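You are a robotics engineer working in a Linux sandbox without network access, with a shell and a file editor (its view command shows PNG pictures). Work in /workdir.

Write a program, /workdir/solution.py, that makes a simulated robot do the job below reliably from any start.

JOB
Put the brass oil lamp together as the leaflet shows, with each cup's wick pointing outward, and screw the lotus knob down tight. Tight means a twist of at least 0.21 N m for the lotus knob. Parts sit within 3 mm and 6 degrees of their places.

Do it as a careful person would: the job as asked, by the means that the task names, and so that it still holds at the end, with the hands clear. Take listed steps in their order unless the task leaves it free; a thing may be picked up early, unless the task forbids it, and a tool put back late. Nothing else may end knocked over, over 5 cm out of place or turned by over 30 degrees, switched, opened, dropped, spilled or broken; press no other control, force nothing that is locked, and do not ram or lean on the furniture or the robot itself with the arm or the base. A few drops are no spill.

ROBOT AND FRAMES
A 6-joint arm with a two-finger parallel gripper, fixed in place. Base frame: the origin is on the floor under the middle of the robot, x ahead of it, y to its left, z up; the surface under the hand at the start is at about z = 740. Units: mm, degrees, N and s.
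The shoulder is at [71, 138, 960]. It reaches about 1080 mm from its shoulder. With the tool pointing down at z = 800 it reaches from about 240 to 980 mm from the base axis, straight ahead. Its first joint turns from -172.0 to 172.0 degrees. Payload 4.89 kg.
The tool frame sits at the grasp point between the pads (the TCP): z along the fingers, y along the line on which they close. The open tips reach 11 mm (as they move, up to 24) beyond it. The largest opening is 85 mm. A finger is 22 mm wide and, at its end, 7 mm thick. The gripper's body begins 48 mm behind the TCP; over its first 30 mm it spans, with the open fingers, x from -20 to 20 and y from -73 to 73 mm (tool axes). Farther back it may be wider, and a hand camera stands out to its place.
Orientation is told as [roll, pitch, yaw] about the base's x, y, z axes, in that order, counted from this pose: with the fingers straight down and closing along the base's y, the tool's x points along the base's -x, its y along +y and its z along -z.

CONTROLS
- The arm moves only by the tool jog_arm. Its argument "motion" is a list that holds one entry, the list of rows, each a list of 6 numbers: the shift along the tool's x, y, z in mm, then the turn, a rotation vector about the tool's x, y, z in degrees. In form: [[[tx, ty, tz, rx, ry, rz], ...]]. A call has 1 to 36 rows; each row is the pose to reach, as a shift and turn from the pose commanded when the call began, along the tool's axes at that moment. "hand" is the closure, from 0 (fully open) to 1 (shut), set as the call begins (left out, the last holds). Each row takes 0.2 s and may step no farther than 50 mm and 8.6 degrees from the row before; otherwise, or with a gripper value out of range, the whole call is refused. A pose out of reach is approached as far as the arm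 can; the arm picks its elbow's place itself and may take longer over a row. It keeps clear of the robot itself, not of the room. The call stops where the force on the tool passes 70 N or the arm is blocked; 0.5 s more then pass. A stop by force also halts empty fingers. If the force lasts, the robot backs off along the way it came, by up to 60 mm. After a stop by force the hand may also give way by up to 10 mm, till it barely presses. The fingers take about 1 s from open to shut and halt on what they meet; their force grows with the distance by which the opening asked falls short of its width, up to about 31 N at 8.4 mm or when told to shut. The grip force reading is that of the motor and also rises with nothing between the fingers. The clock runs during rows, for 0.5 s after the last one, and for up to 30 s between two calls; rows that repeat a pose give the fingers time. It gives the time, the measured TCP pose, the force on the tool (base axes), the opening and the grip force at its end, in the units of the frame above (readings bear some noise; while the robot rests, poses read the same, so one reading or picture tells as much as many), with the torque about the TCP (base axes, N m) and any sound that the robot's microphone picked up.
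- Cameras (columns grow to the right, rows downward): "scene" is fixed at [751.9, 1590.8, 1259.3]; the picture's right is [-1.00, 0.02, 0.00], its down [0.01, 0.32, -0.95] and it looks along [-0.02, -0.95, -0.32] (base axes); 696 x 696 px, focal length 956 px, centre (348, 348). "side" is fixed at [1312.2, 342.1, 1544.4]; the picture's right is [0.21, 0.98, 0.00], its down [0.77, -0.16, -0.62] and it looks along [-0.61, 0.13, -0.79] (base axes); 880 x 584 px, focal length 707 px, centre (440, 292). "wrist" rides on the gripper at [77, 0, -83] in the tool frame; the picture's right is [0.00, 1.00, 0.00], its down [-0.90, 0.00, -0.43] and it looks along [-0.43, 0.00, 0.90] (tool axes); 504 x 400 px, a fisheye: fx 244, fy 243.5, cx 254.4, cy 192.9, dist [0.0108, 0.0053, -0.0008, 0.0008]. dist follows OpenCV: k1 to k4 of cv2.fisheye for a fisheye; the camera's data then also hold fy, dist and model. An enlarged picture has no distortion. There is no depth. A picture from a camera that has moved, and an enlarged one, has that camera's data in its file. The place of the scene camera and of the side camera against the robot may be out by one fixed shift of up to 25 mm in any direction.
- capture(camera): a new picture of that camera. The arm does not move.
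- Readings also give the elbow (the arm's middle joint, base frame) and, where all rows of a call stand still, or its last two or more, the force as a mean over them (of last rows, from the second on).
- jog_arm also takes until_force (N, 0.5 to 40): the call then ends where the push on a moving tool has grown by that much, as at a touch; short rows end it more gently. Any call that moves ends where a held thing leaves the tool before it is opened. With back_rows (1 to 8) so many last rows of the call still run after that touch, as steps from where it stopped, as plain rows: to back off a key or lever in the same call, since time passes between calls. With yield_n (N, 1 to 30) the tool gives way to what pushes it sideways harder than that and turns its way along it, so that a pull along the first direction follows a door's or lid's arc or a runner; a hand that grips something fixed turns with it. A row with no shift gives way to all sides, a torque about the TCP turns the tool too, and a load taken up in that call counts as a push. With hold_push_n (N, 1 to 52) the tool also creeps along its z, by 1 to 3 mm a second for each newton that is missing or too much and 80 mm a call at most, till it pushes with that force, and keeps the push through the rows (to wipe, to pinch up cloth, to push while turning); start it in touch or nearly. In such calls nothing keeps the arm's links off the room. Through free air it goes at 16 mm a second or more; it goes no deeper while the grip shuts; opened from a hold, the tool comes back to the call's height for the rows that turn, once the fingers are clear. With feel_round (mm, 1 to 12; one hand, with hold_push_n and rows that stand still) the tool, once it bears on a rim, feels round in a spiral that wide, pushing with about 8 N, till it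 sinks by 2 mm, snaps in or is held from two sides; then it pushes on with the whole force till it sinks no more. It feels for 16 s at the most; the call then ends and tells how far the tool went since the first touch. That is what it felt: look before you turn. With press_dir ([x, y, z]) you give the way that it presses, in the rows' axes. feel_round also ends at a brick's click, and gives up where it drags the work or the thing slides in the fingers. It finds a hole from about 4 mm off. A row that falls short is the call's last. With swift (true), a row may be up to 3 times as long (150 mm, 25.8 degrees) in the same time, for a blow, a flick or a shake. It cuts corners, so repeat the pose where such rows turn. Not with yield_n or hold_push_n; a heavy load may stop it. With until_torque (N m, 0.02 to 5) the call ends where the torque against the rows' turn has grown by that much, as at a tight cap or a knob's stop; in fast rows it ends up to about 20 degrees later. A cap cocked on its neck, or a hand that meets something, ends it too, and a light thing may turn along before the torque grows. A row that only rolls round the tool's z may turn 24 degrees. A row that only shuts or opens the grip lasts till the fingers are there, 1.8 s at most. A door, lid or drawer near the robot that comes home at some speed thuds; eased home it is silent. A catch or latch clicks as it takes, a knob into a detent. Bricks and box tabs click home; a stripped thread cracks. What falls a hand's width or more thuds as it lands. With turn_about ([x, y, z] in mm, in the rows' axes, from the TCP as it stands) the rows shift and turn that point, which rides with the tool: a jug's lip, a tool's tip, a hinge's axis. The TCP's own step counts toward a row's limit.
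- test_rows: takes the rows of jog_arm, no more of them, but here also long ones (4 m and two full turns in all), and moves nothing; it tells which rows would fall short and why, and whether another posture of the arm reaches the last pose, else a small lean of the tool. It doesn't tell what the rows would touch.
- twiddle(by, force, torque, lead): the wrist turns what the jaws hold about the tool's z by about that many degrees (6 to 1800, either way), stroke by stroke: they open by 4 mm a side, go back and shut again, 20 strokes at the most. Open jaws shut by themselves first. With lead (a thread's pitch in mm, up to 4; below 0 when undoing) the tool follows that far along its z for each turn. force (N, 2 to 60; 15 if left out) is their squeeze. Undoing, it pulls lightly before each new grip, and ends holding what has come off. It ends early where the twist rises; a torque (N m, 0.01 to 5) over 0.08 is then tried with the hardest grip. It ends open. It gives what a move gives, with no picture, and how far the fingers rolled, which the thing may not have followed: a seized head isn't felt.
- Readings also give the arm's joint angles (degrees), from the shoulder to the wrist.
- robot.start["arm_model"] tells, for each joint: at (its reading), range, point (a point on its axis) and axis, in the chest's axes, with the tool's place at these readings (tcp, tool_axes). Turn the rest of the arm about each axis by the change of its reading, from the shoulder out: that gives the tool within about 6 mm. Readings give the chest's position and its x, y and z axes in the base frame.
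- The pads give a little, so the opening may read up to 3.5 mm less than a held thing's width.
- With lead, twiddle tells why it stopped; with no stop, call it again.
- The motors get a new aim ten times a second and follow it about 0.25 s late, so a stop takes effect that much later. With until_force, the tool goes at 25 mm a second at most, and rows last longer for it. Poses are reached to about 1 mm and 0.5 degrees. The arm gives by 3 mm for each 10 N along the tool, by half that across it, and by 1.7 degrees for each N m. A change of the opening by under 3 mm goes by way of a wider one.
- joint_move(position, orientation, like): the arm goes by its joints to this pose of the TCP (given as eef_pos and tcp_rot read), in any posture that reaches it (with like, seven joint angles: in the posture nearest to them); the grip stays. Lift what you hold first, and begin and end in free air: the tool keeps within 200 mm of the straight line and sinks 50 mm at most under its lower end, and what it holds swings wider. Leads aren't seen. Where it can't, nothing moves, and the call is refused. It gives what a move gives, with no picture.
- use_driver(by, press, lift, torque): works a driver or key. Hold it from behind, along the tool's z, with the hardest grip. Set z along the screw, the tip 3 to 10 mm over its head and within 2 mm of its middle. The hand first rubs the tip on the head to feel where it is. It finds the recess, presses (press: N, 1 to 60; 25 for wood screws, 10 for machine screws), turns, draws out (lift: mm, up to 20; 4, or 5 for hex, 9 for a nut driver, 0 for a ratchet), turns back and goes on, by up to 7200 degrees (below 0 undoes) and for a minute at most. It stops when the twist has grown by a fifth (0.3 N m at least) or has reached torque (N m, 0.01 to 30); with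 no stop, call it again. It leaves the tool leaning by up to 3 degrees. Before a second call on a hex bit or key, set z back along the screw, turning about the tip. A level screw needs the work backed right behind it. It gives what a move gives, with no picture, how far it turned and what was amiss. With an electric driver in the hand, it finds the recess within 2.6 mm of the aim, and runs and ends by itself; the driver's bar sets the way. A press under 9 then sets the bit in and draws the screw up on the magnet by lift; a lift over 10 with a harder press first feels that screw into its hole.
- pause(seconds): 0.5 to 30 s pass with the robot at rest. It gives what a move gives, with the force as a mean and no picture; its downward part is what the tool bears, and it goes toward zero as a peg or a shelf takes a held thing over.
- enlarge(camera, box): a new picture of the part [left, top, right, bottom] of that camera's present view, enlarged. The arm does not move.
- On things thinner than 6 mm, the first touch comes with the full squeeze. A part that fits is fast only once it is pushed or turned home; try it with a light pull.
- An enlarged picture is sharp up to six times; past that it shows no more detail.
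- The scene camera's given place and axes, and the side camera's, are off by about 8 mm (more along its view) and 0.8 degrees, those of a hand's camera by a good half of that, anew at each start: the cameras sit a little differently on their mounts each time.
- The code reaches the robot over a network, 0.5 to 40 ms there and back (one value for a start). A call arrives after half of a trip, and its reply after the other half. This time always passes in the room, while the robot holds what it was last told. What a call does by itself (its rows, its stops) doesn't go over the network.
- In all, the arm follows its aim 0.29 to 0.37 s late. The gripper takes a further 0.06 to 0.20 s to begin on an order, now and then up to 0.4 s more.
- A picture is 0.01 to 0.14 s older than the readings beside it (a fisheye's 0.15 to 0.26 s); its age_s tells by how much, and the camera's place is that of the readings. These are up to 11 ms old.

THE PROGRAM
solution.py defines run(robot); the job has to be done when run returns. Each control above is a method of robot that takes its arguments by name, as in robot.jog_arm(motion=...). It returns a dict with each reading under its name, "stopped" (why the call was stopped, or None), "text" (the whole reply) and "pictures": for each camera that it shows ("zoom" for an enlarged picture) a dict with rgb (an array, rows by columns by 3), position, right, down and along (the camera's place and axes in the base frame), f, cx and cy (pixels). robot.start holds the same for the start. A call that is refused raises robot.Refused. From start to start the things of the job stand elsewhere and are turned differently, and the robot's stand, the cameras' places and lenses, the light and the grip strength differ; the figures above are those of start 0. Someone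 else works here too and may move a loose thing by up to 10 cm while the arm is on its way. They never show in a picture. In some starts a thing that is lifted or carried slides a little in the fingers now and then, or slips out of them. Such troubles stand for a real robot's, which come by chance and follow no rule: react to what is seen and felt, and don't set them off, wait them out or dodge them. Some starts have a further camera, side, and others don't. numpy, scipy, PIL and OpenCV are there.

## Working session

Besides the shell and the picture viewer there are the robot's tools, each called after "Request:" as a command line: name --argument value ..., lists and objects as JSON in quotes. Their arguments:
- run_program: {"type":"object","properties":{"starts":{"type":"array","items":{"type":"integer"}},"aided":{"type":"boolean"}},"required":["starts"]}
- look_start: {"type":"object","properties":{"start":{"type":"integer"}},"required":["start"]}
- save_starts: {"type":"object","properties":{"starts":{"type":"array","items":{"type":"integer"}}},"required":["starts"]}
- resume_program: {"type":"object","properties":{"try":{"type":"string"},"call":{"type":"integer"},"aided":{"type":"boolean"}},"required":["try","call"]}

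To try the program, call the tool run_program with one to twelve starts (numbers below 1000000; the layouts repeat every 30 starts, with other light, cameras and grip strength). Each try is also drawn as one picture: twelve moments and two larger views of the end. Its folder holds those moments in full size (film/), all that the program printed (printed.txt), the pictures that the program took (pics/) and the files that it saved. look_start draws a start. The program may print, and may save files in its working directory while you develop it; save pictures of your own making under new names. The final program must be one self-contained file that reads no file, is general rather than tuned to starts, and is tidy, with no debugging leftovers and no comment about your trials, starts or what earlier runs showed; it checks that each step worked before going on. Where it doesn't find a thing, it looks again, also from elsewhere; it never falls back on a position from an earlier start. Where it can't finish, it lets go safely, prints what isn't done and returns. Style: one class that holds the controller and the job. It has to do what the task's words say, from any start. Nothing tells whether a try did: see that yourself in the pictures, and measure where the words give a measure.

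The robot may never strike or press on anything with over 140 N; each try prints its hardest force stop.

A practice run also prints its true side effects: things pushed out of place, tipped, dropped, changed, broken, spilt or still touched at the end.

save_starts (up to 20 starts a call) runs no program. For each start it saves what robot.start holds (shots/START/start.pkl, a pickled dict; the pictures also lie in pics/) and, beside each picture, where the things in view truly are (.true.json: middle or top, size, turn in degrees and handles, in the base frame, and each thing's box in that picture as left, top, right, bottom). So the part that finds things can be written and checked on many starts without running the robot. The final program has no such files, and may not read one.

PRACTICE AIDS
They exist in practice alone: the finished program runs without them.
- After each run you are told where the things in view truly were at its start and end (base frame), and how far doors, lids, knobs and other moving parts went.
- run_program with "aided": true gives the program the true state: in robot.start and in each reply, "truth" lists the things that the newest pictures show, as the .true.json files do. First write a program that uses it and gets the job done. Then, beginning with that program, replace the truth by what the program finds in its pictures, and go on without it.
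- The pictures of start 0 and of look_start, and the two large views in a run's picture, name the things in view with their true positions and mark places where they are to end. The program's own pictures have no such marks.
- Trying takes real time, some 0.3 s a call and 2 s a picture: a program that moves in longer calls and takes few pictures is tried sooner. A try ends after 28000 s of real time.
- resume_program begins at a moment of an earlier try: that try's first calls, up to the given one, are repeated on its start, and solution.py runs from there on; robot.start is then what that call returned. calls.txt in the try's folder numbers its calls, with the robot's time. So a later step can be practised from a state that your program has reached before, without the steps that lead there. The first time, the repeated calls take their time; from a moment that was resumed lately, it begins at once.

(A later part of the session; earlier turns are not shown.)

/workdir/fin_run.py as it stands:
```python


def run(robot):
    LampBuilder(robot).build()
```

```bash
cd /workdir && ls && cat fin.sh && cat mk.sh && wc -l geo.py vis.py job.py fin_run.py
```

```text
base.py
cal.py
calls.py
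changes.py
ctl.py
det.py
dev.py
dev_drop.py
dev_fb.py
dev_run.py
dev_survey.py
dev_tip.py
dev_x.py
ed.py
exp.py
exp_views.py
feas.py
feas2.py
feas3.py
feas4.py
fin.sh
fin_run.py
fkchk.py
geo.py
h1.txt
h2.txt
harness.py
held.pkl
held_data.py
job.py
kin.py
leaf.py
leaflets.pkl
mc.py
mk.sh
mont.py
mounts.pkl
moved.py
off.py
old
ov.py
pics
pm.py
prof.py
prof2.py
rect.py
replay.py
rp.py
runs
shots
slides.py
sol25.py
solution.py
st.py
st2.py
start0
stereo_fn.py
stock_off.py
stocks
summ.py
summ2.py
t1.py
t10.py
t11.py
t12.py
t13.py
t14.py
t15.py
t16.py
t17.py
t18.py
t19.py
t2.py
t20.py
t21.py
t21b.py
t22.py
t23.py
t24.py
t25.py
t26.py
t27.py
t28.py
t29.py
t3.py
t30.py
t31.py
t32.py
t33.py
t34.py
t35.py
t36.py
t37.py
t38.py
t39.py
t4.py
t40.py
t41.py
t42.py
t43.py
t44.py
t45.py
t46.py
t47.py
t48.py
t49.py
t5.py
t50.py
t51.py
t52.py
t53.py
t54.py
t55.py
t56.py
t57.py
t6.py
t7.py
t8.py
t9.py
tile.py
unused.py
v
vis.py
when.py
cat geo.py vis.py job.py fin_run.py > solution.py; python3 -c "import solution"; python3 unused.py; awk 'length>120{print "long: "FNR}' solution.py; md5sum solution.py
cat geo.py vis.py job.py dev.py dev_run.py > solution.py; python3 -c "import solution"
  156 geo.py
  374 vis.py
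 1003 job.py
    4 fin_run.py
 1537 total
```

```bash
cd /workdir && cat geo.py
```

```text
"""Puts the brass oil lamp together as its leaflet shows and screws the lotus knob tight."""
from collections import Counter
from contextlib import suppress
from copy import deepcopy
from functools import partial
from itertools import product
from types import SimpleNamespace

import cv2
import numpy as np
from scipy.ndimage import distance_transform_edt, maximum_filter
from scipy.spatial import ConvexHull, cKDTree
from scipy.spatial.transform import Rotation

UP = np.array([0, 0, 1.])
DOWN = np.diag([-1., 1, -1])
SHOULDER = np.array([60, 0, 960.])
TABLE = 740.


class Record(SimpleNamespace):
    """A bundle of named values that equals only itself."""
    __eq__, __ne__ = object.__eq__, object.__ne__


# ---------------------------------------------------------------- the robot's geometry

def turn(vector):
    return Rotation.from_rotvec(vector, degrees=True).as_matrix()


def rotvec(axes):
    return Rotation.from_matrix(axes).as_rotvec(degrees=True)


def wrap(angle):
    return (np.asarray(angle) + 180) % 360 - 180


def bearing(vector):
    return np.degrees(np.arctan2(vector[..., 1], vector[..., 0]))


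def heading(angle):
    angle = np.radians(angle)
    return np.stack([np.cos(angle), np.sin(angle), 0 * angle], -1)


def span(vector):
    """Length of a vector as seen from above."""
    return np.hypot(vector[..., 0], vector[..., 1])


def tool_axes(yaw, tilt):
    """Tool axes with the fingers leaning by tilt towards the bearing yaw and the camera behind them."""
    yaw, tilt = np.broadcast_arrays(yaw, tilt)
    return Rotation.from_euler('ZY', np.stack([yaw, -tilt], -1), degrees=True).as_matrix() @ DOWN


def posture(places, axes):
    """For tool poses: swing, elbow and roll angles, and the arm's links as balls (centres, radii)."""
    z = axes[:, :, 2]
    wrist = places - 242 * z - SHOULDER
    swing = bearing(wrist) - np.degrees(np.arcsin(np.clip(134 / span(wrist), -1, 1)))
    out, side = heading(swing), heading(swing + 90)
    link = np.cross(z, side)
    link /= np.linalg.norm(link, axis=1, keepdims=True)
    fore = wrist - 100 * link
    r, h = (fore * out).sum(1), fore[:, 2]
    bend = np.arccos(np.clip((r * r + h * h - 425 ** 2 - 392 ** 2) / (2 * 425 * 392), -1, 1))
    lean = np.arctan2(r, h) - np.arctan2(392 * np.sin(bend), 425 + 392 * np.cos(bend))
    elbow = 425 * (np.sin(lean)[:, None] * out + np.cos(lean)[:, None] * UP)
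    x = axes[:, :, 0]
    roll = np.arctan2((np.cross(x, link) * z).sum(1), -(link * x).sum(1))
    end = fore - 127 * side
    links = [(138 * side, elbow + 138 * side, 45, 16), (elbow + 138 * side, elbow + 152 * side, 87, 2),
             (elbow + 7 * side, elbow + 70 * side, 62, 2), (elbow + 7 * side, end, 38, 16), (end, end, 66, 1),
             (fore, wrist, 60, 3), (wrist, wrist + 110 * z, 42, 6)]
    centres = np.concatenate([np.linspace(a, b, n, axis=1) for a, b, _, n in links], 1) + SHOULDER
    radii = np.concatenate([np.full(n, radius) for _, _, radius, n in links])
    return swing, np.degrees(bend), np.degrees(roll), centres, radii


def finger_tip(width):
    """How far the finger tips reach beyond the TCP at this opening."""
    return np.sqrt(57.5 ** 2 - (width / 2 - 5.5) ** 2) - 33


def hand(width):
    """The hand as balls in the tool frame: x, y, z, radius and the room wanted round each."""
    y, tip = width / 2, finger_tip(width)
    knuckle = (y + 26, tip - 51)
    bars = []
    for s in (-1, 1):
        bars += [((x, s * (y + 3.5), tip - 3.5), (x, s * (y + 3.5), tip - 17), 3.5, 5) for x in (-7.5, 0, 7.5)]
        for x in (-6, 6):
            bars += [((x, s * (y + 6.5), tip - 24), (x, s * (y + 8), tip - 44), 7, 6),
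                     ((x, s * (y + 16), tip - 47), (x, s * knuckle[0], knuckle[1]), 7, 8),
                     ((x, s * knuckle[0], knuckle[1] - 12), (x, s * 60, -80), 9, 8)]
        bars += [((x, s * (y + 8), tip - 44), (x, s * 16, -66), 6, 6) for x in (-14, 14)]
    bars += [((0, -24, -82), (0, 24, -82), 22, 6), ((0, 0, -112), (0, 0, -130), 39, 6),
             ((-49, -12, -87), (-49, 12, -87), 5, 6), ((-39, 0, -99), (-39, 0, -106), 17, 6),
             ((82, 0, -94), (82, 0, -95), 19, 8), ((40, 0, -117), (66, 0, -104), 10, 8)]
    return np.array([(*p, radius, room) for a, b, radius, room in bars
                     for p in np.linspace(a, b, 2 + int(np.linalg.norm(np.subtract(a, b)) / radius / 1.6))])


def leg(start, end, mm=32, degrees=7):
    """Poses from start to end, swinging round the robot and rolling the way that the wrist allows."""
    (p0, a0), (p1, a1) = start, end
    swing, _, roll, _, _ = posture(np.array([p0, p1]), np.array([a0, a1]))
    spin = bearing(a1[:, 1]) - bearing(a0[:, 1])
    spin += 360 * np.round((wrap(swing[1] - swing[0]) - (roll[1] - roll[0]) - spin) / 360)
    lean = rotvec(turn(-spin * UP) @ a1 @ a0.T)
    polar = np.array([(span(p - SHOULDER), bearing(p - SHOULDER), p[2]) for p in (p0, p1)])
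    change = polar[1] - polar[0]
    change[1] = wrap(change[1])
    length = np.linalg.norm(change * [1, np.radians(polar[:, 0].max()), 1])
    count = int(1 + max(length / mm, np.hypot(spin, np.linalg.norm(lean)) / degrees))
    share = np.arange(1, count + 1)[:, None] / count
    radius, angle, z = (polar[0] + share * change).T
    places = SHOULDER * [1, 1, 0] + radius[:, None] * heading(angle) + z[:, None] * UP
    return places, turn(share * spin * UP) @ turn(share * lean) @ a0


def path(poses, step):
    legs = [leg(a, b, mm=step, degrees=step / 4) for a, b in zip(poses, poses[1:])]
    return np.concatenate([p for p, _ in legs]), np.concatenate([a for _, a in legs])


def find_route(start, end, margin):
    """The shortest of many ways between two poses whose margin is good, else the best to be had: (poses, margin)."""
    best, best_margin = [start, end], margin([start, end], 12)
    if best_margin > -.1:
        return best, best_margin
    random, (places, axes), routes = np.random.default_rng(0), leg(start, end, mm=10, degrees=2), []
    for bold in np.linspace(0, 1, 250):
        top, route = max(start[0][2], end[0][2]) + random.uniform(-20, 40 + 170 * bold), [start, end]
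        for i, j in np.sort(random.beta(.35, .35, (2, 2)) * (len(places) - 1), 0).round().astype(int):
            via = places[i] + random.normal(0, 110 * bold ** 2, 3) * [1, 1, 0]
            route.insert(-1, (via + (top - via[2]) * min(random.uniform(0, 3), 1) * UP, axes[j if bold > .5 else i]))
        routes.append(route)
    routes.sort(key=lambda route: np.linalg.norm(np.diff([place for place, _ in route], axis=0), axis=1).sum())
    routes += [[start, *((place, tool_axes(bearing(frame[:, 1]) - 90, 0)) for place, frame in route[1:-1]), end]
               for route in routes[::2]]  # the same ways with the fingers straight down
    best_margin = -np.inf
    for i in range(850):
        size = random.uniform(.2, 1)
        route = routes[i] if i < len(routes) else [start, *((
            place + random.normal(0, 30 * size, 3), turn(random.normal(0, 8 * size, 3)) @ frame)
            for place, frame in best[1:-1]), end]
        if margin(route, 60) > best_margin and (found := margin(route, 12)) > best_margin:
            best, best_margin = route, found
        if best_margin > -.1 - i / 3000:
            break
    return best, best_margin
```

```bash
cd /workdir && cat vis.py
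```

```text
# ---------------------------------------------------------------- the kit

def circle(radius, height, count=16):
    return radius * heading(np.arange(count) * 360 / count) + height * UP


def lathe(profile, sides=48):
    """Convex pieces of a turned body, given as (radius, height) corners from the bottom up."""
    rings = [circle(radius, height, sides) for radius, height in profile]
    step = np.diff(np.array(profile, float), axis=0)
    hollow = step[:-1, 0] * step[1:, 1] - step[:-1, 1] * step[1:, 0] < 0
    cuts = [0, *(np.flatnonzero(hollow) + 1), len(profile) - 1]
    return [np.vstack(rings[a:b + 1]) for a, b in zip(cuts, cuts[1:])]


def thinned(points, cell):
    return points[np.unique(np.round(points / cell), axis=0, return_index=True)[1]]


def kind(shape, width=0, floor=0, girth=0, belly=0, rests=(), force=15, reversible=False):
    """A sort of part, made of convex pieces.

    Standing, it is gripped where it has this width, with the pads down to the height floor. Fallen, it may rest at one
    of these tilts and is gripped at the height belly, where it has this girth. Tilted less than steady, it stands up.
    It is carried with this grip force. A reversible one is the same either way up.
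    """
    skin = []
    for piece in shape:
        n = int(np.ptp(piece, axis=0).max() / 3) + 1
        blend = np.array([(i, j, n - i - j) for i in range(n + 1) for j in range(n + 1 - i)]) / n
        skin.append((blend @ piece[ConvexHull(piece).simplices]).reshape(-1, 3))
    skin = thinned(np.vstack(skin), 3)
    height = max(piece[:, 2].max() for piece in shape)
    steady = np.degrees(np.arctan2(span(skin[skin[:, 2] < .5]).max(), height / 2))
    return Record(shape=shape, skin=skin, height=height, width=width, floor=floor, girth=girth, belly=belly,
                  rests=rests, steady=steady, force=force, reversible=reversible)


def grip_pose(kind, yaw, tilt):
    """The tool's pose, counted from a standing part's base, in which the pads hold it."""
    axes, (ahead, down, _) = tool_axes(yaw, tilt), 11 * heading(abs(tilt))
    tips = (kind.floor + down) * UP + np.clip(tilt / 4.6, 1 - ahead, ahead - 1) * heading(yaw)
    return tips - finger_tip(kind.width) * axes[..., 2], axes


COLLAR, LONG_STEM, RING, CARRIER, CUP = 'bell collar', 'long stem', 'wide ring', 'five-armed carrier', 'oil cup'
SHORT_STEM, BOWL, BEAD, KNOB = 'short stem', 'top bowl', 'small bead', 'lotus knob'
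ORDER = [COLLAR, LONG_STEM, RING, CARRIER, *[CUP] * 5, SHORT_STEM, BOWL, BEAD, KNOB]
ROD_TOP, PEG_REACH, PEG_SEAT, PEG_TOP = 230, 64.1, 4.1, 13.1
ROD = np.vstack([circle(4, z, 8) for z in range(30, ROD_TOP + 1, 2)])
ARM = [np.array([(x, y, z) for x in (10, PEG_REACH) for y in (-3.9, 3.9) for z in (0, 4.6)]),
       *(piece + [PEG_REACH, 0, 0]
         for piece in lathe([(11.2, 0), (11.2, PEG_SEAT), (3.1, PEG_SEAT), (3.1, PEG_TOP)], 24))]
SPOUT = np.array([(15.3, -9.5, 26), (15.3, 9.5, 26), (31.5, 0, 26), (17.8, 0, 17.5)])
SPOUT_FLANKS = np.array([(x, y, 26) for x in (19.5, 21, 22.5) for y in (-4.3, -3.2, 3.2, 4.3)])
WICK = np.array([(x, y, 27.5) for x in (15, 18, 20, 22, 24) for y in (-1.3, 0, 1.3)])
SPOKES = np.vstack([circle(radius, 3, 5) for radius in range(25, 71, 5)])
SPOKE_GAPS = SPOKES @ turn(36 * UP)
CROWN = np.vstack([circle(radius, z, 100) for radius in (30, 55, 80, 92) for z in (122, 137, 152)])
FOOT = kind(lathe([(63.7, 0), (64, 4.7), (58.5, 6), (58.5, 10.5), (56, 13), (45, 15), (45, 18), (24.5, 25),
                   (24.5, 30)]))
STRANGER = kind(lathe([(27, 0), (27, 60)]))
KIT = {
    COLLAR: kind(lathe([(21.9, 0), (21.9, 9.4), (10.7, 18.7), (13, 21), (13, 24)]),
                 width=44, floor=.5, girth=44, belly=5, rests=(125, 180)),
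    LONG_STEM: kind(lathe([(12.8, 0), (12.8, 2.9), (8.7, 6.1), (14.8, 15.5), (14.4, 19.5), (9.3, 30), (9.3, 44.4),
                           (12.8, 47.2), (12.8, 50)]), width=26, floor=32, girth=29, belly=17, rests=(98, 180)),
    RING: kind(lathe([(11, 0), (19.6, 4.2), (19.8, 14), (10.8, 18)]),
               width=40, floor=1, girth=40, belly=9, rests=(30, 90), reversible=True),
    CARRIER: kind(lathe([(13.9, 0), (13.9, 6.6), (11.5, 8.6), (11.5, 22)])
                  + [piece @ turn(72 * k * UP).T for k in range(5) for piece in ARM],
                  width=24, floor=9, girth=24, belly=18, rests=(180,), force=40),
    CUP: kind(lathe([(10.8, 0), (10.8, 2), (7.8, 5.1), (8.8, 9.3), (17.8, 15.3), (18, 26)]) + [SPOUT],
              width=36, floor=11, girth=36, belly=21, rests=(62, 90, 180)),
    SHORT_STEM: kind(lathe([(11.9, 0), (11.9, 2.8), (8.3, 5.9), (8.3, 30.4), (11.9, 33), (11.9, 36)]),
                     width=24, floor=21, girth=24, belly=33, rests=(90,), reversible=True),
    BOWL: kind(lathe([(18, 0), (31, 6), (38.8, 12), (38.6, 14), (10.2, 14), (10.2, 26)]),
               width=21, floor=15, girth=77, belly=13, rests=(20, 157, 180), force=25),
    BEAD: kind(lathe([(9, 0), (12.3, 3), (12.3, 11), (9, 14)]),
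               width=25, floor=1, girth=25, belly=7, rests=(90,), reversible=True),
    KNOB: kind(lathe([(11.1, 0), (11.1, 12.4), (8.2, 12.7), (14, 19), (14.2, 30.9), (5, 45), (1.1, 53)]),
               width=28, floor=15, girth=29, belly=25, rests=(94, 120)),
}

# A leaflet is an A3 board that leans back over a flat sole. Its frame lies under the middle of the top edge, x ahead.
LEAN, LEAFLET_TOP = heading(61), 265
BOARD = np.array([((LEAFLET_TOP - z) * LEAN[0] / LEAN[1], y, z) for z in range(3, 274, 5) for y in range(-220, 221, 5)])
SOLE = np.array([(x, y, 3) for x in range(-46, 147, 8) for y in range(-212, 213, 8)])
PRINT = BOARD[(np.abs(BOARD[:, 1]) < 200) & (BOARD[:, 2] > 15)][::2]
PINCHES = [Record(at=np.array([2, y, LEAFLET_TOP - 4]), axes=turn([0, -29, 0]) @ tool_axes(yaw, 0))
           for y in (0, -80, 80, -150, 150) for yaw in (-90, 90)]


def off_sole(points):
    """How far points, given in a leaflet's frame, lie outside its sole as seen from above."""
    return np.maximum(np.abs(points[..., 0] - 50) - 97, np.abs(points[..., 1]) - 210)


def glide(leaflet, axes, place):
    """The frames and places that a leaflet passes as it slides to a pose."""
    share = np.linspace(0, 1, 30)[:, None]
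    turns = turn(share * rotvec(axes @ leaflet.axes.T))
    return turns @ leaflet.axes, leaflet.place + share * (place - leaflet.place)


# ---------------------------------------------------------------- pictures

ANY_WAY = np.eye(6)  # ways in which a fit may move a thing: shifts along and turns about x, y and z
SHIFT, SHIFT_AND_TURN = ANY_WAY[:2], ANY_WAY[[0, 1, 5]]


def view_of(picture):
    """A picture with its camera; for each pixel how yellow it is, also as a tint, and how like brass (0 to 1)."""
    rgb = picture['rgb'].astype(np.float32)
    yellow = rgb[..., 1] - rgb[..., 2]
    tint = yellow / (rgb.sum(2) + 12)
    axes = Rotation.from_matrix(np.array([picture[k] for k in ('right', 'down', 'along')], float)).as_matrix()
    return Record(grey=rgb.mean(2), yellow=yellow, tint=tint, brass=np.clip((tint - .09) / .08, 0, 1),
                  eye=np.array(picture['position'], float), axes=axes, dist=picture.get('dist'),
                  f=np.array([picture['f'], picture.get('fy', picture['f'])]),
                  centre=np.array([picture['cx'], picture['cy']]))


def project(view, points):
    p = (points - view.eye) @ view.axes.T
    if view.dist is None:
        return view.centre + view.f * p[..., :2] / np.maximum(p[..., 2:], 1)
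    aside = span(p)[..., None] + 1e-9
    angle = np.arctan2(aside, p[..., 2:])
    return view.centre + view.f * p[..., :2] / aside * angle * np.polyval([*view.dist[::-1], 1], angle ** 2)


def sample(image, pixels):
    """The image's values at these places; nan outside it."""
    pixels = (pixels - .5).astype(np.float32)
    grid = pixels[:, None] if pixels.ndim == 2 else pixels
    return cv2.remap(image, grid, None, cv2.INTER_LINEAR, borderValue=np.nan).reshape(pixels.shape[:-1])


def blank_out(view, centres, radii=2.5):
    """Marks as unknown what lies behind these balls or outside a fisheye's round."""
    hidden = np.full(view.grey.shape, view.dist is not None, np.uint8)
    if view.dist is not None:
        cv2.circle(hidden, view.centre.astype(int).tolist(), int(1.06 * view.f[0]), 0, -1)
    radii = np.broadcast_to(radii, len(centres))
    ahead = (centres - view.eye) @ view.axes[2] > radii + 10
    centres, radii = centres[ahead], radii[ahead, None] + 2
    middles = project(view, centres)
    sizes = np.max([span(project(view, centres + radii * axis) - middles) for axis in view.axes[:2]], 0)
    for middle, size in zip(middles.astype(int).tolist(), sizes):
        cv2.circle(hidden, middle, int(1.1 * size), 1, -1)
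    view.brass[hidden > 0] = view.grey[hidden > 0] = np.nan


def shows(view, place):
    """Whether a small thing that stands at a place is wholly in view."""
    return not np.isnan(sample(view.brass, project(view, place + np.r_[circle(22, 0, 8), circle(18, 35, 8)]))).any()


def outline(view, shape, axes, place, count=160):
    """Points of a shape that lie on its silhouette (in its own frame), and their normals in the picture."""
    hulls = []
    for piece in shape:
        pixels = project(view, piece @ axes.T + place)
        order = cv2.convexHull(pixels.astype(np.float32), returnPoints=False)[:, 0]
        hulls.append((piece[np.r_[order, order[0]]], pixels[np.r_[order, order[0]]]))
    every = np.vstack([pixels for _, pixels in hulls])
    low, size = every.min(0), np.ptp(every, axis=0).max() + 1e-6
    covered = np.zeros((256, 256), np.uint8)
    points, spots, normals = [], [], []
    for corners, pixels in hulls:
        pixels = (pixels - low) * 240 / size + 8
        cv2.fillConvexPoly(covered, np.round(pixels * 16).astype(np.int32), 1, shift=4)
        edge = np.diff(pixels, axis=0)
        length = span(edge) + 1e-9
        arc = np.r_[0, np.cumsum(length)]
        steps = np.arange(0, arc[-1], 770 / count)
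        i = np.searchsorted(arc, steps, 'right') - 1
        share = ((steps - arc[i]) / length[i])[:, None]
        points.append(corners[i] + share * (corners[i + 1] - corners[i]))
        spots.append(pixels[i] + share * edge[i])
        normals.append(edge[i, ::-1] * [1, -1] / length[i, None])
    points, spots, normals = map(np.vstack, (points, spots, normals))
    column, row = np.round(spots + 2 * normals).astype(int).T
    free = covered[row, column] == 0
    return points[free], normals[free]


def brass_edges(view, pixels, normals, reach):
    """How far out along each normal the brass ends (pixels); nan where it doesn't within reach."""
    steps = np.arange(-reach - 4, reach + 4.1, .5)
    line = pixels[:, None] + steps[:, None] * normals[:, None]
    brass, yellow = sample(view.brass, line), np.nan_to_num(sample(view.yellow, line))
    total, unknown = np.nancumsum(brass, 1), np.cumsum(np.isnan(brass), 1)
    i = np.arange(8, len(steps) - 8)
    drop = (total[:, i - 1] - total[:, i - 7] - total[:, i + 6] + total[:, i]) / 6
    drop *= unknown[:, i + 8] == unknown[:, i - 8]
    best, rows = np.argmax(drop - .25 * np.abs(steps[i]) / reach, 1), np.arange(len(pixels))
    near = i[best, None] + np.arange(-5, 6)
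    fall = np.maximum(-np.diff(yellow[rows[:, None], near], axis=1), 0) ** 2 + 1e-9
    offset = (fall * (steps[near[:, 1:]] - .25)).sum(1) / fall.sum(1)
    return np.where(drop[rows, best] > .45, offset, np.nan)


def measure(view, rim, axes, place, reach):
    """For the outline points in view: place, direction of measure, offset of the edge (mm) and its likely error."""
    corners, normals = rim
    points = corners @ axes.T + place
    pixels = project(view, points)
    shown = ~np.isnan(sample(view.brass, pixels))
    if not shown.any():
        return np.zeros((0, 3)), np.zeros((0, 3)), np.zeros(0), np.zeros(0)
    points, pixels, normals = points[shown], pixels[shown], normals[shown]
    way = np.stack([((project(view, points + step) - pixels) * normals).sum(1) for step in np.eye(3) / 10], 1) * 10
    scale = np.linalg.norm(way, axis=1)
    offset = brass_edges(view, pixels, normals, int(np.clip(reach * np.median(scale) + 1, 2, 120)))
    return points, way / scale[:, None], offset / scale, np.hypot(.35, .45 / scale)


def solve(matrix, values, errors, spread, stiffness, rest=0.):
    """Least squares that ignores values further off than about spread; stiffness pulls the result towards rest."""
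    known = ~np.isnan(values)
    matrix, values, errors = matrix[known], values[known], errors[known]
    result = np.zeros(matrix.shape[1])
    for wider in (4, 2, 1, 1, 1):
        weighted = matrix.T / errors ** 2 / (1 + ((values - matrix @ result) / (wider * spread)) ** 2) ** 2
        result = np.linalg.solve(weighted @ matrix + np.diag(stiffness), weighted @ values + stiffness * rest)
    return result


def fit(views, shape, axes, place, free=SHIFT, reaches=(6, 3, 1.5), count=160):
    """Moves a shape in the free ways onto the brass outlines: (axes, place, the share of it that matches)."""
    rims = None
    if not views:
        return axes, place, 0.
    for reach in reaches:
        if rims is None or free[:, 3:].any():
            rims = [outline(view, shape, axes, place, count) for view in views]
        points, way, offset, error = map(np.concatenate, zip(
            *[measure(view, rim, axes, place, reach) for view, rim in zip(views, rims)]))
        if len(offset) < 25:
            return axes, place, 0.
        matrix = np.c_[way, np.radians(np.cross(points - place, way))] @ free.T
        step = solve(matrix, offset, error, reach / 3, np.full(len(free), .2))
        axes, place = turn(step @ free[:, 3:]) @ axes, place + step @ free[:, :3]
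    return axes, place, np.nan_to_num(np.exp(-((offset - matrix @ step) / error) ** 2 / 2)).mean()


def brassiness(views, points):
    """The share of the views that show brass at each point."""
    values = np.array([sample(view.brass, project(view, points)) for view in views])
    return np.nansum(values, 0) / np.maximum((~np.isnan(values)).sum(0), min(len(views), 3))


def best_turn(views, axes, place, angles, brass, other):
    """Of these turns of a part, the one that best puts one set of its points on brass and the other off it."""
    turns = (axes @ turn(angles[:, None] * UP)).swapaxes(1, 2)
    scores = brassiness(views, place + brass @ turns).mean(1) - brassiness(views, place + other @ turns).mean(1)
    good = scores >= scores.max() - .05
    good &= np.abs(wrap(angles - angles[scores.argmax()])) < 15
    return axes @ turn(bearing(heading(angles[good]).mean(0)) * UP)


def best_shift(views, points, place):
    """The place near the given one at which these points lie best on brass, and how well."""
    x, y = np.mgrid[-21:22:3, -21:22:3]
    places = place + np.c_[x.ravel(), y.ravel(), 0 * x.ravel()]
    scores = brassiness(views, places[:, None] + thinned(points, 7)).mean(1) - (span(places - place) / 70) ** 2
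    return places[scores >= scores.max() - .02].mean(0), scores.max()


def fit_part(views, name, axes, place, free=SHIFT, reaches=(6, 3, 1.5)):
    """Fits one sort of part to the views, with the way that its arms or its wick point: (axes, place, match)."""
    shape = KIT[name].shape
    if name == CARRIER and views:
        axes = best_turn(views, axes, place, np.arange(-36., 36, 2), SPOKES, SPOKE_GAPS)
        return fit(views, shape, axes, place, np.r_[free, [[0, 0, 0, *axes[:, 2]]]], reaches, 300)
    if name == CUP and views:
        axes, place, _ = fit(views, shape[:-1], axes, place, free, reaches)
        beside = WICK if axes[2, 2] > .9 else np.vstack([SPOUT_FLANKS @ turn(a * UP) for a in (-50, 50)])
        axes, reaches = best_turn(views, axes, place, np.arange(0., 360), SPOUT_FLANKS, beside), reaches[-1:]
    axes, place, match = fit(views, shape, axes, place, free, reaches)
    return axes, place, match * (1.25 if name == KNOB else 1)  # the knob's flutes stray from its round model


def fit_tumbled(views, name, place):
    """Fits a part that may stand, lie or lean near a place in any way: (axes, place, match)."""
    kind, guesses = KIT[name], []
    skin = kind.skin[span(kind.skin) < 19] if name == CUP else kind.skin
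    for tilt in (0, *kind.rests):
        for way in np.arange(0, 360, 15 if tilt % 180 else 360):
            axes = turn(tilt * heading(way))
            points = skin @ axes.T
            base = place - np.r_[points.mean(0)[:2], points[:, 2].min()]
            guesses.append((tilt % 180, axes, *best_shift(views, points, base)))
    guesses.sort(key=lambda guess: (guess[0] > 0, -guess[3]))
    fits = []
    for _, axes, base, _ in guesses[:32]:
        fits.append(fit_part(views, name, axes, base, ANY_WAY, (8, 6, 4, 3, 2, 1.5)))
        if len(fits) >= 8 and max(match for *_, match in fits) > .6:
            break
    return max(fits, key=lambda found: found[2])


def foot_scores(views, places):
    """How much a broad round brass foot seems to stand at each place."""
    inner, outer = np.r_[circle(56, 8), circle(36, 22, 8)], np.r_[circle(78, 8), circle(25, 62, 8)]
    return brassiness(views, places[:, None] + inner).mean(1) - brassiness(views, places[:, None] + outer).mean(1)


def stereo(a, b):
    """Points in space from two fisheye views that lie side by side."""
    base = np.linalg.norm(b.eye - a.eye)
    along = (b.eye - a.eye) / base
    across = np.cross(a.axes[2], along)
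    across /= np.linalg.norm(across)
    step = 1 / 260
    swing, aside = np.mgrid[-.95:.95:step, -1.45:1.1:step][..., None]
    rays = np.cos(swing) * np.cross(along, across) + np.sin(swing) * across + np.tan(aside) * along
    left, right = (sample(110 * np.sqrt(v.grey / np.nanmean(v.grey)), project(v, v.eye + rays)) for v in (a, b))
    matcher = cv2.StereoSGBM_create(0, 96, 5, P1=100, P2=900, disp12MaxDiff=1, uniquenessRatio=12,
                                    speckleWindowSize=60, speckleRange=1, mode=cv2.STEREO_SGBM_MODE_HH)
    shift = matcher.compute(*(np.nan_to_num(g).clip(0, 255).astype(np.uint8) for g in (left, right))) / 16
    row, column = np.indices(shift.shape)
    right = sample(right, np.dstack([column - shift, row]) + .5)
    left, right = (cv2.Sobel(cv2.GaussianBlur(g, (3, 3), .7), -1, 1, 0) / 8 for g in (left, right))
    both, one, other = (cv2.GaussianBlur(g, (7, 7), 1.8) for g in (left * right, left * left, right * right))
    sure = (shift > 4) & (both > .85 * np.sqrt(one * other)) & (np.abs(left) > 1)
    return a.eye + rays[sure] * base / (np.tan(aside[sure]) - np.tan(aside[sure] - step * shift[sure, None]))


def crowded(points, radius, count):
    """The points that have so many neighbours within a radius."""
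    return points[cKDTree(points).query_ball_point(points, radius, return_length=True) >= count]


def agreed(clouds, low, high):
    """The points between two heights that at least two clouds have in common, without the stray ones."""
    clouds = [thinned(cloud[(cloud[:, 2] > low) & (cloud[:, 2] < high)], 3) for cloud in clouds]
    cloud = np.vstack(clouds)
    votes = sum(cKDTree(other).query(cloud, distance_upper_bound=8)[0] < 8 for other in clouds)
    return thinned(crowded(cloud[votes >= 2], 12, 10), 5)


def find_leaflet(cloud, foot):
    """The leaflet that has most points in a cloud, or None. Of one seen in part, the end near the foot is trusted."""
    high = cloud[cloud[:, 2] > foot[2] + 45]
    if len(high) < 400:
        return None
    a, b, c = high[np.random.default_rng(0).integers(len(high), size=(3, 1500))]
    normal = np.cross(b - a, c - a)
    normal /= np.linalg.norm(normal, axis=1, keepdims=True) + 1e-9
    leaning = np.abs(np.abs(normal[:, 2]) - LEAN[0]) < .08
    planes = zip(a[leaning], normal[leaning])
    middle, normal = max(planes, key=lambda plane: (np.abs((high - plane[0]) @ plane[1]) < 4).sum(), default=(a[0], UP))
    for _ in range(10):
        edge = heading(bearing(normal) + 90)
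        on = high[(np.abs((high - middle) @ normal) < 5) & (np.abs((high - middle) @ edge) < 230)]
        on = on[np.argsort(on @ edge)]
        on = max(np.split(on, np.flatnonzero(np.diff(on @ edge) > 25) + 1), key=len)
        if len(on) < 80:
            return None
        middle = on.mean(0)
        normal = np.linalg.svd(on - middle, full_matrices=False)[2][2]
    if len(on) < 400 or np.ptp(on[:, 2]) < 70 or abs(abs(normal[2]) - LEAN[0]) > .08:
        return None
    axes = turn(bearing(normal * normal[2]) * UP)
    x, _, z = (middle - foot) @ axes
    near, far = sorted(np.percentile((on - foot) @ axes[:, 1], [.3, 99.7]), key=abs)
    y = near + np.sign(far - near) * max(abs(far - near) / 2, 208)
    place = foot + axes @ [x - (LEAFLET_TOP - z) * LEAN[0] / LEAN[1], y, 0]
    return Record(name='leaflet', axes=axes, place=place, skin=np.r_[BOARD, SOLE])
```

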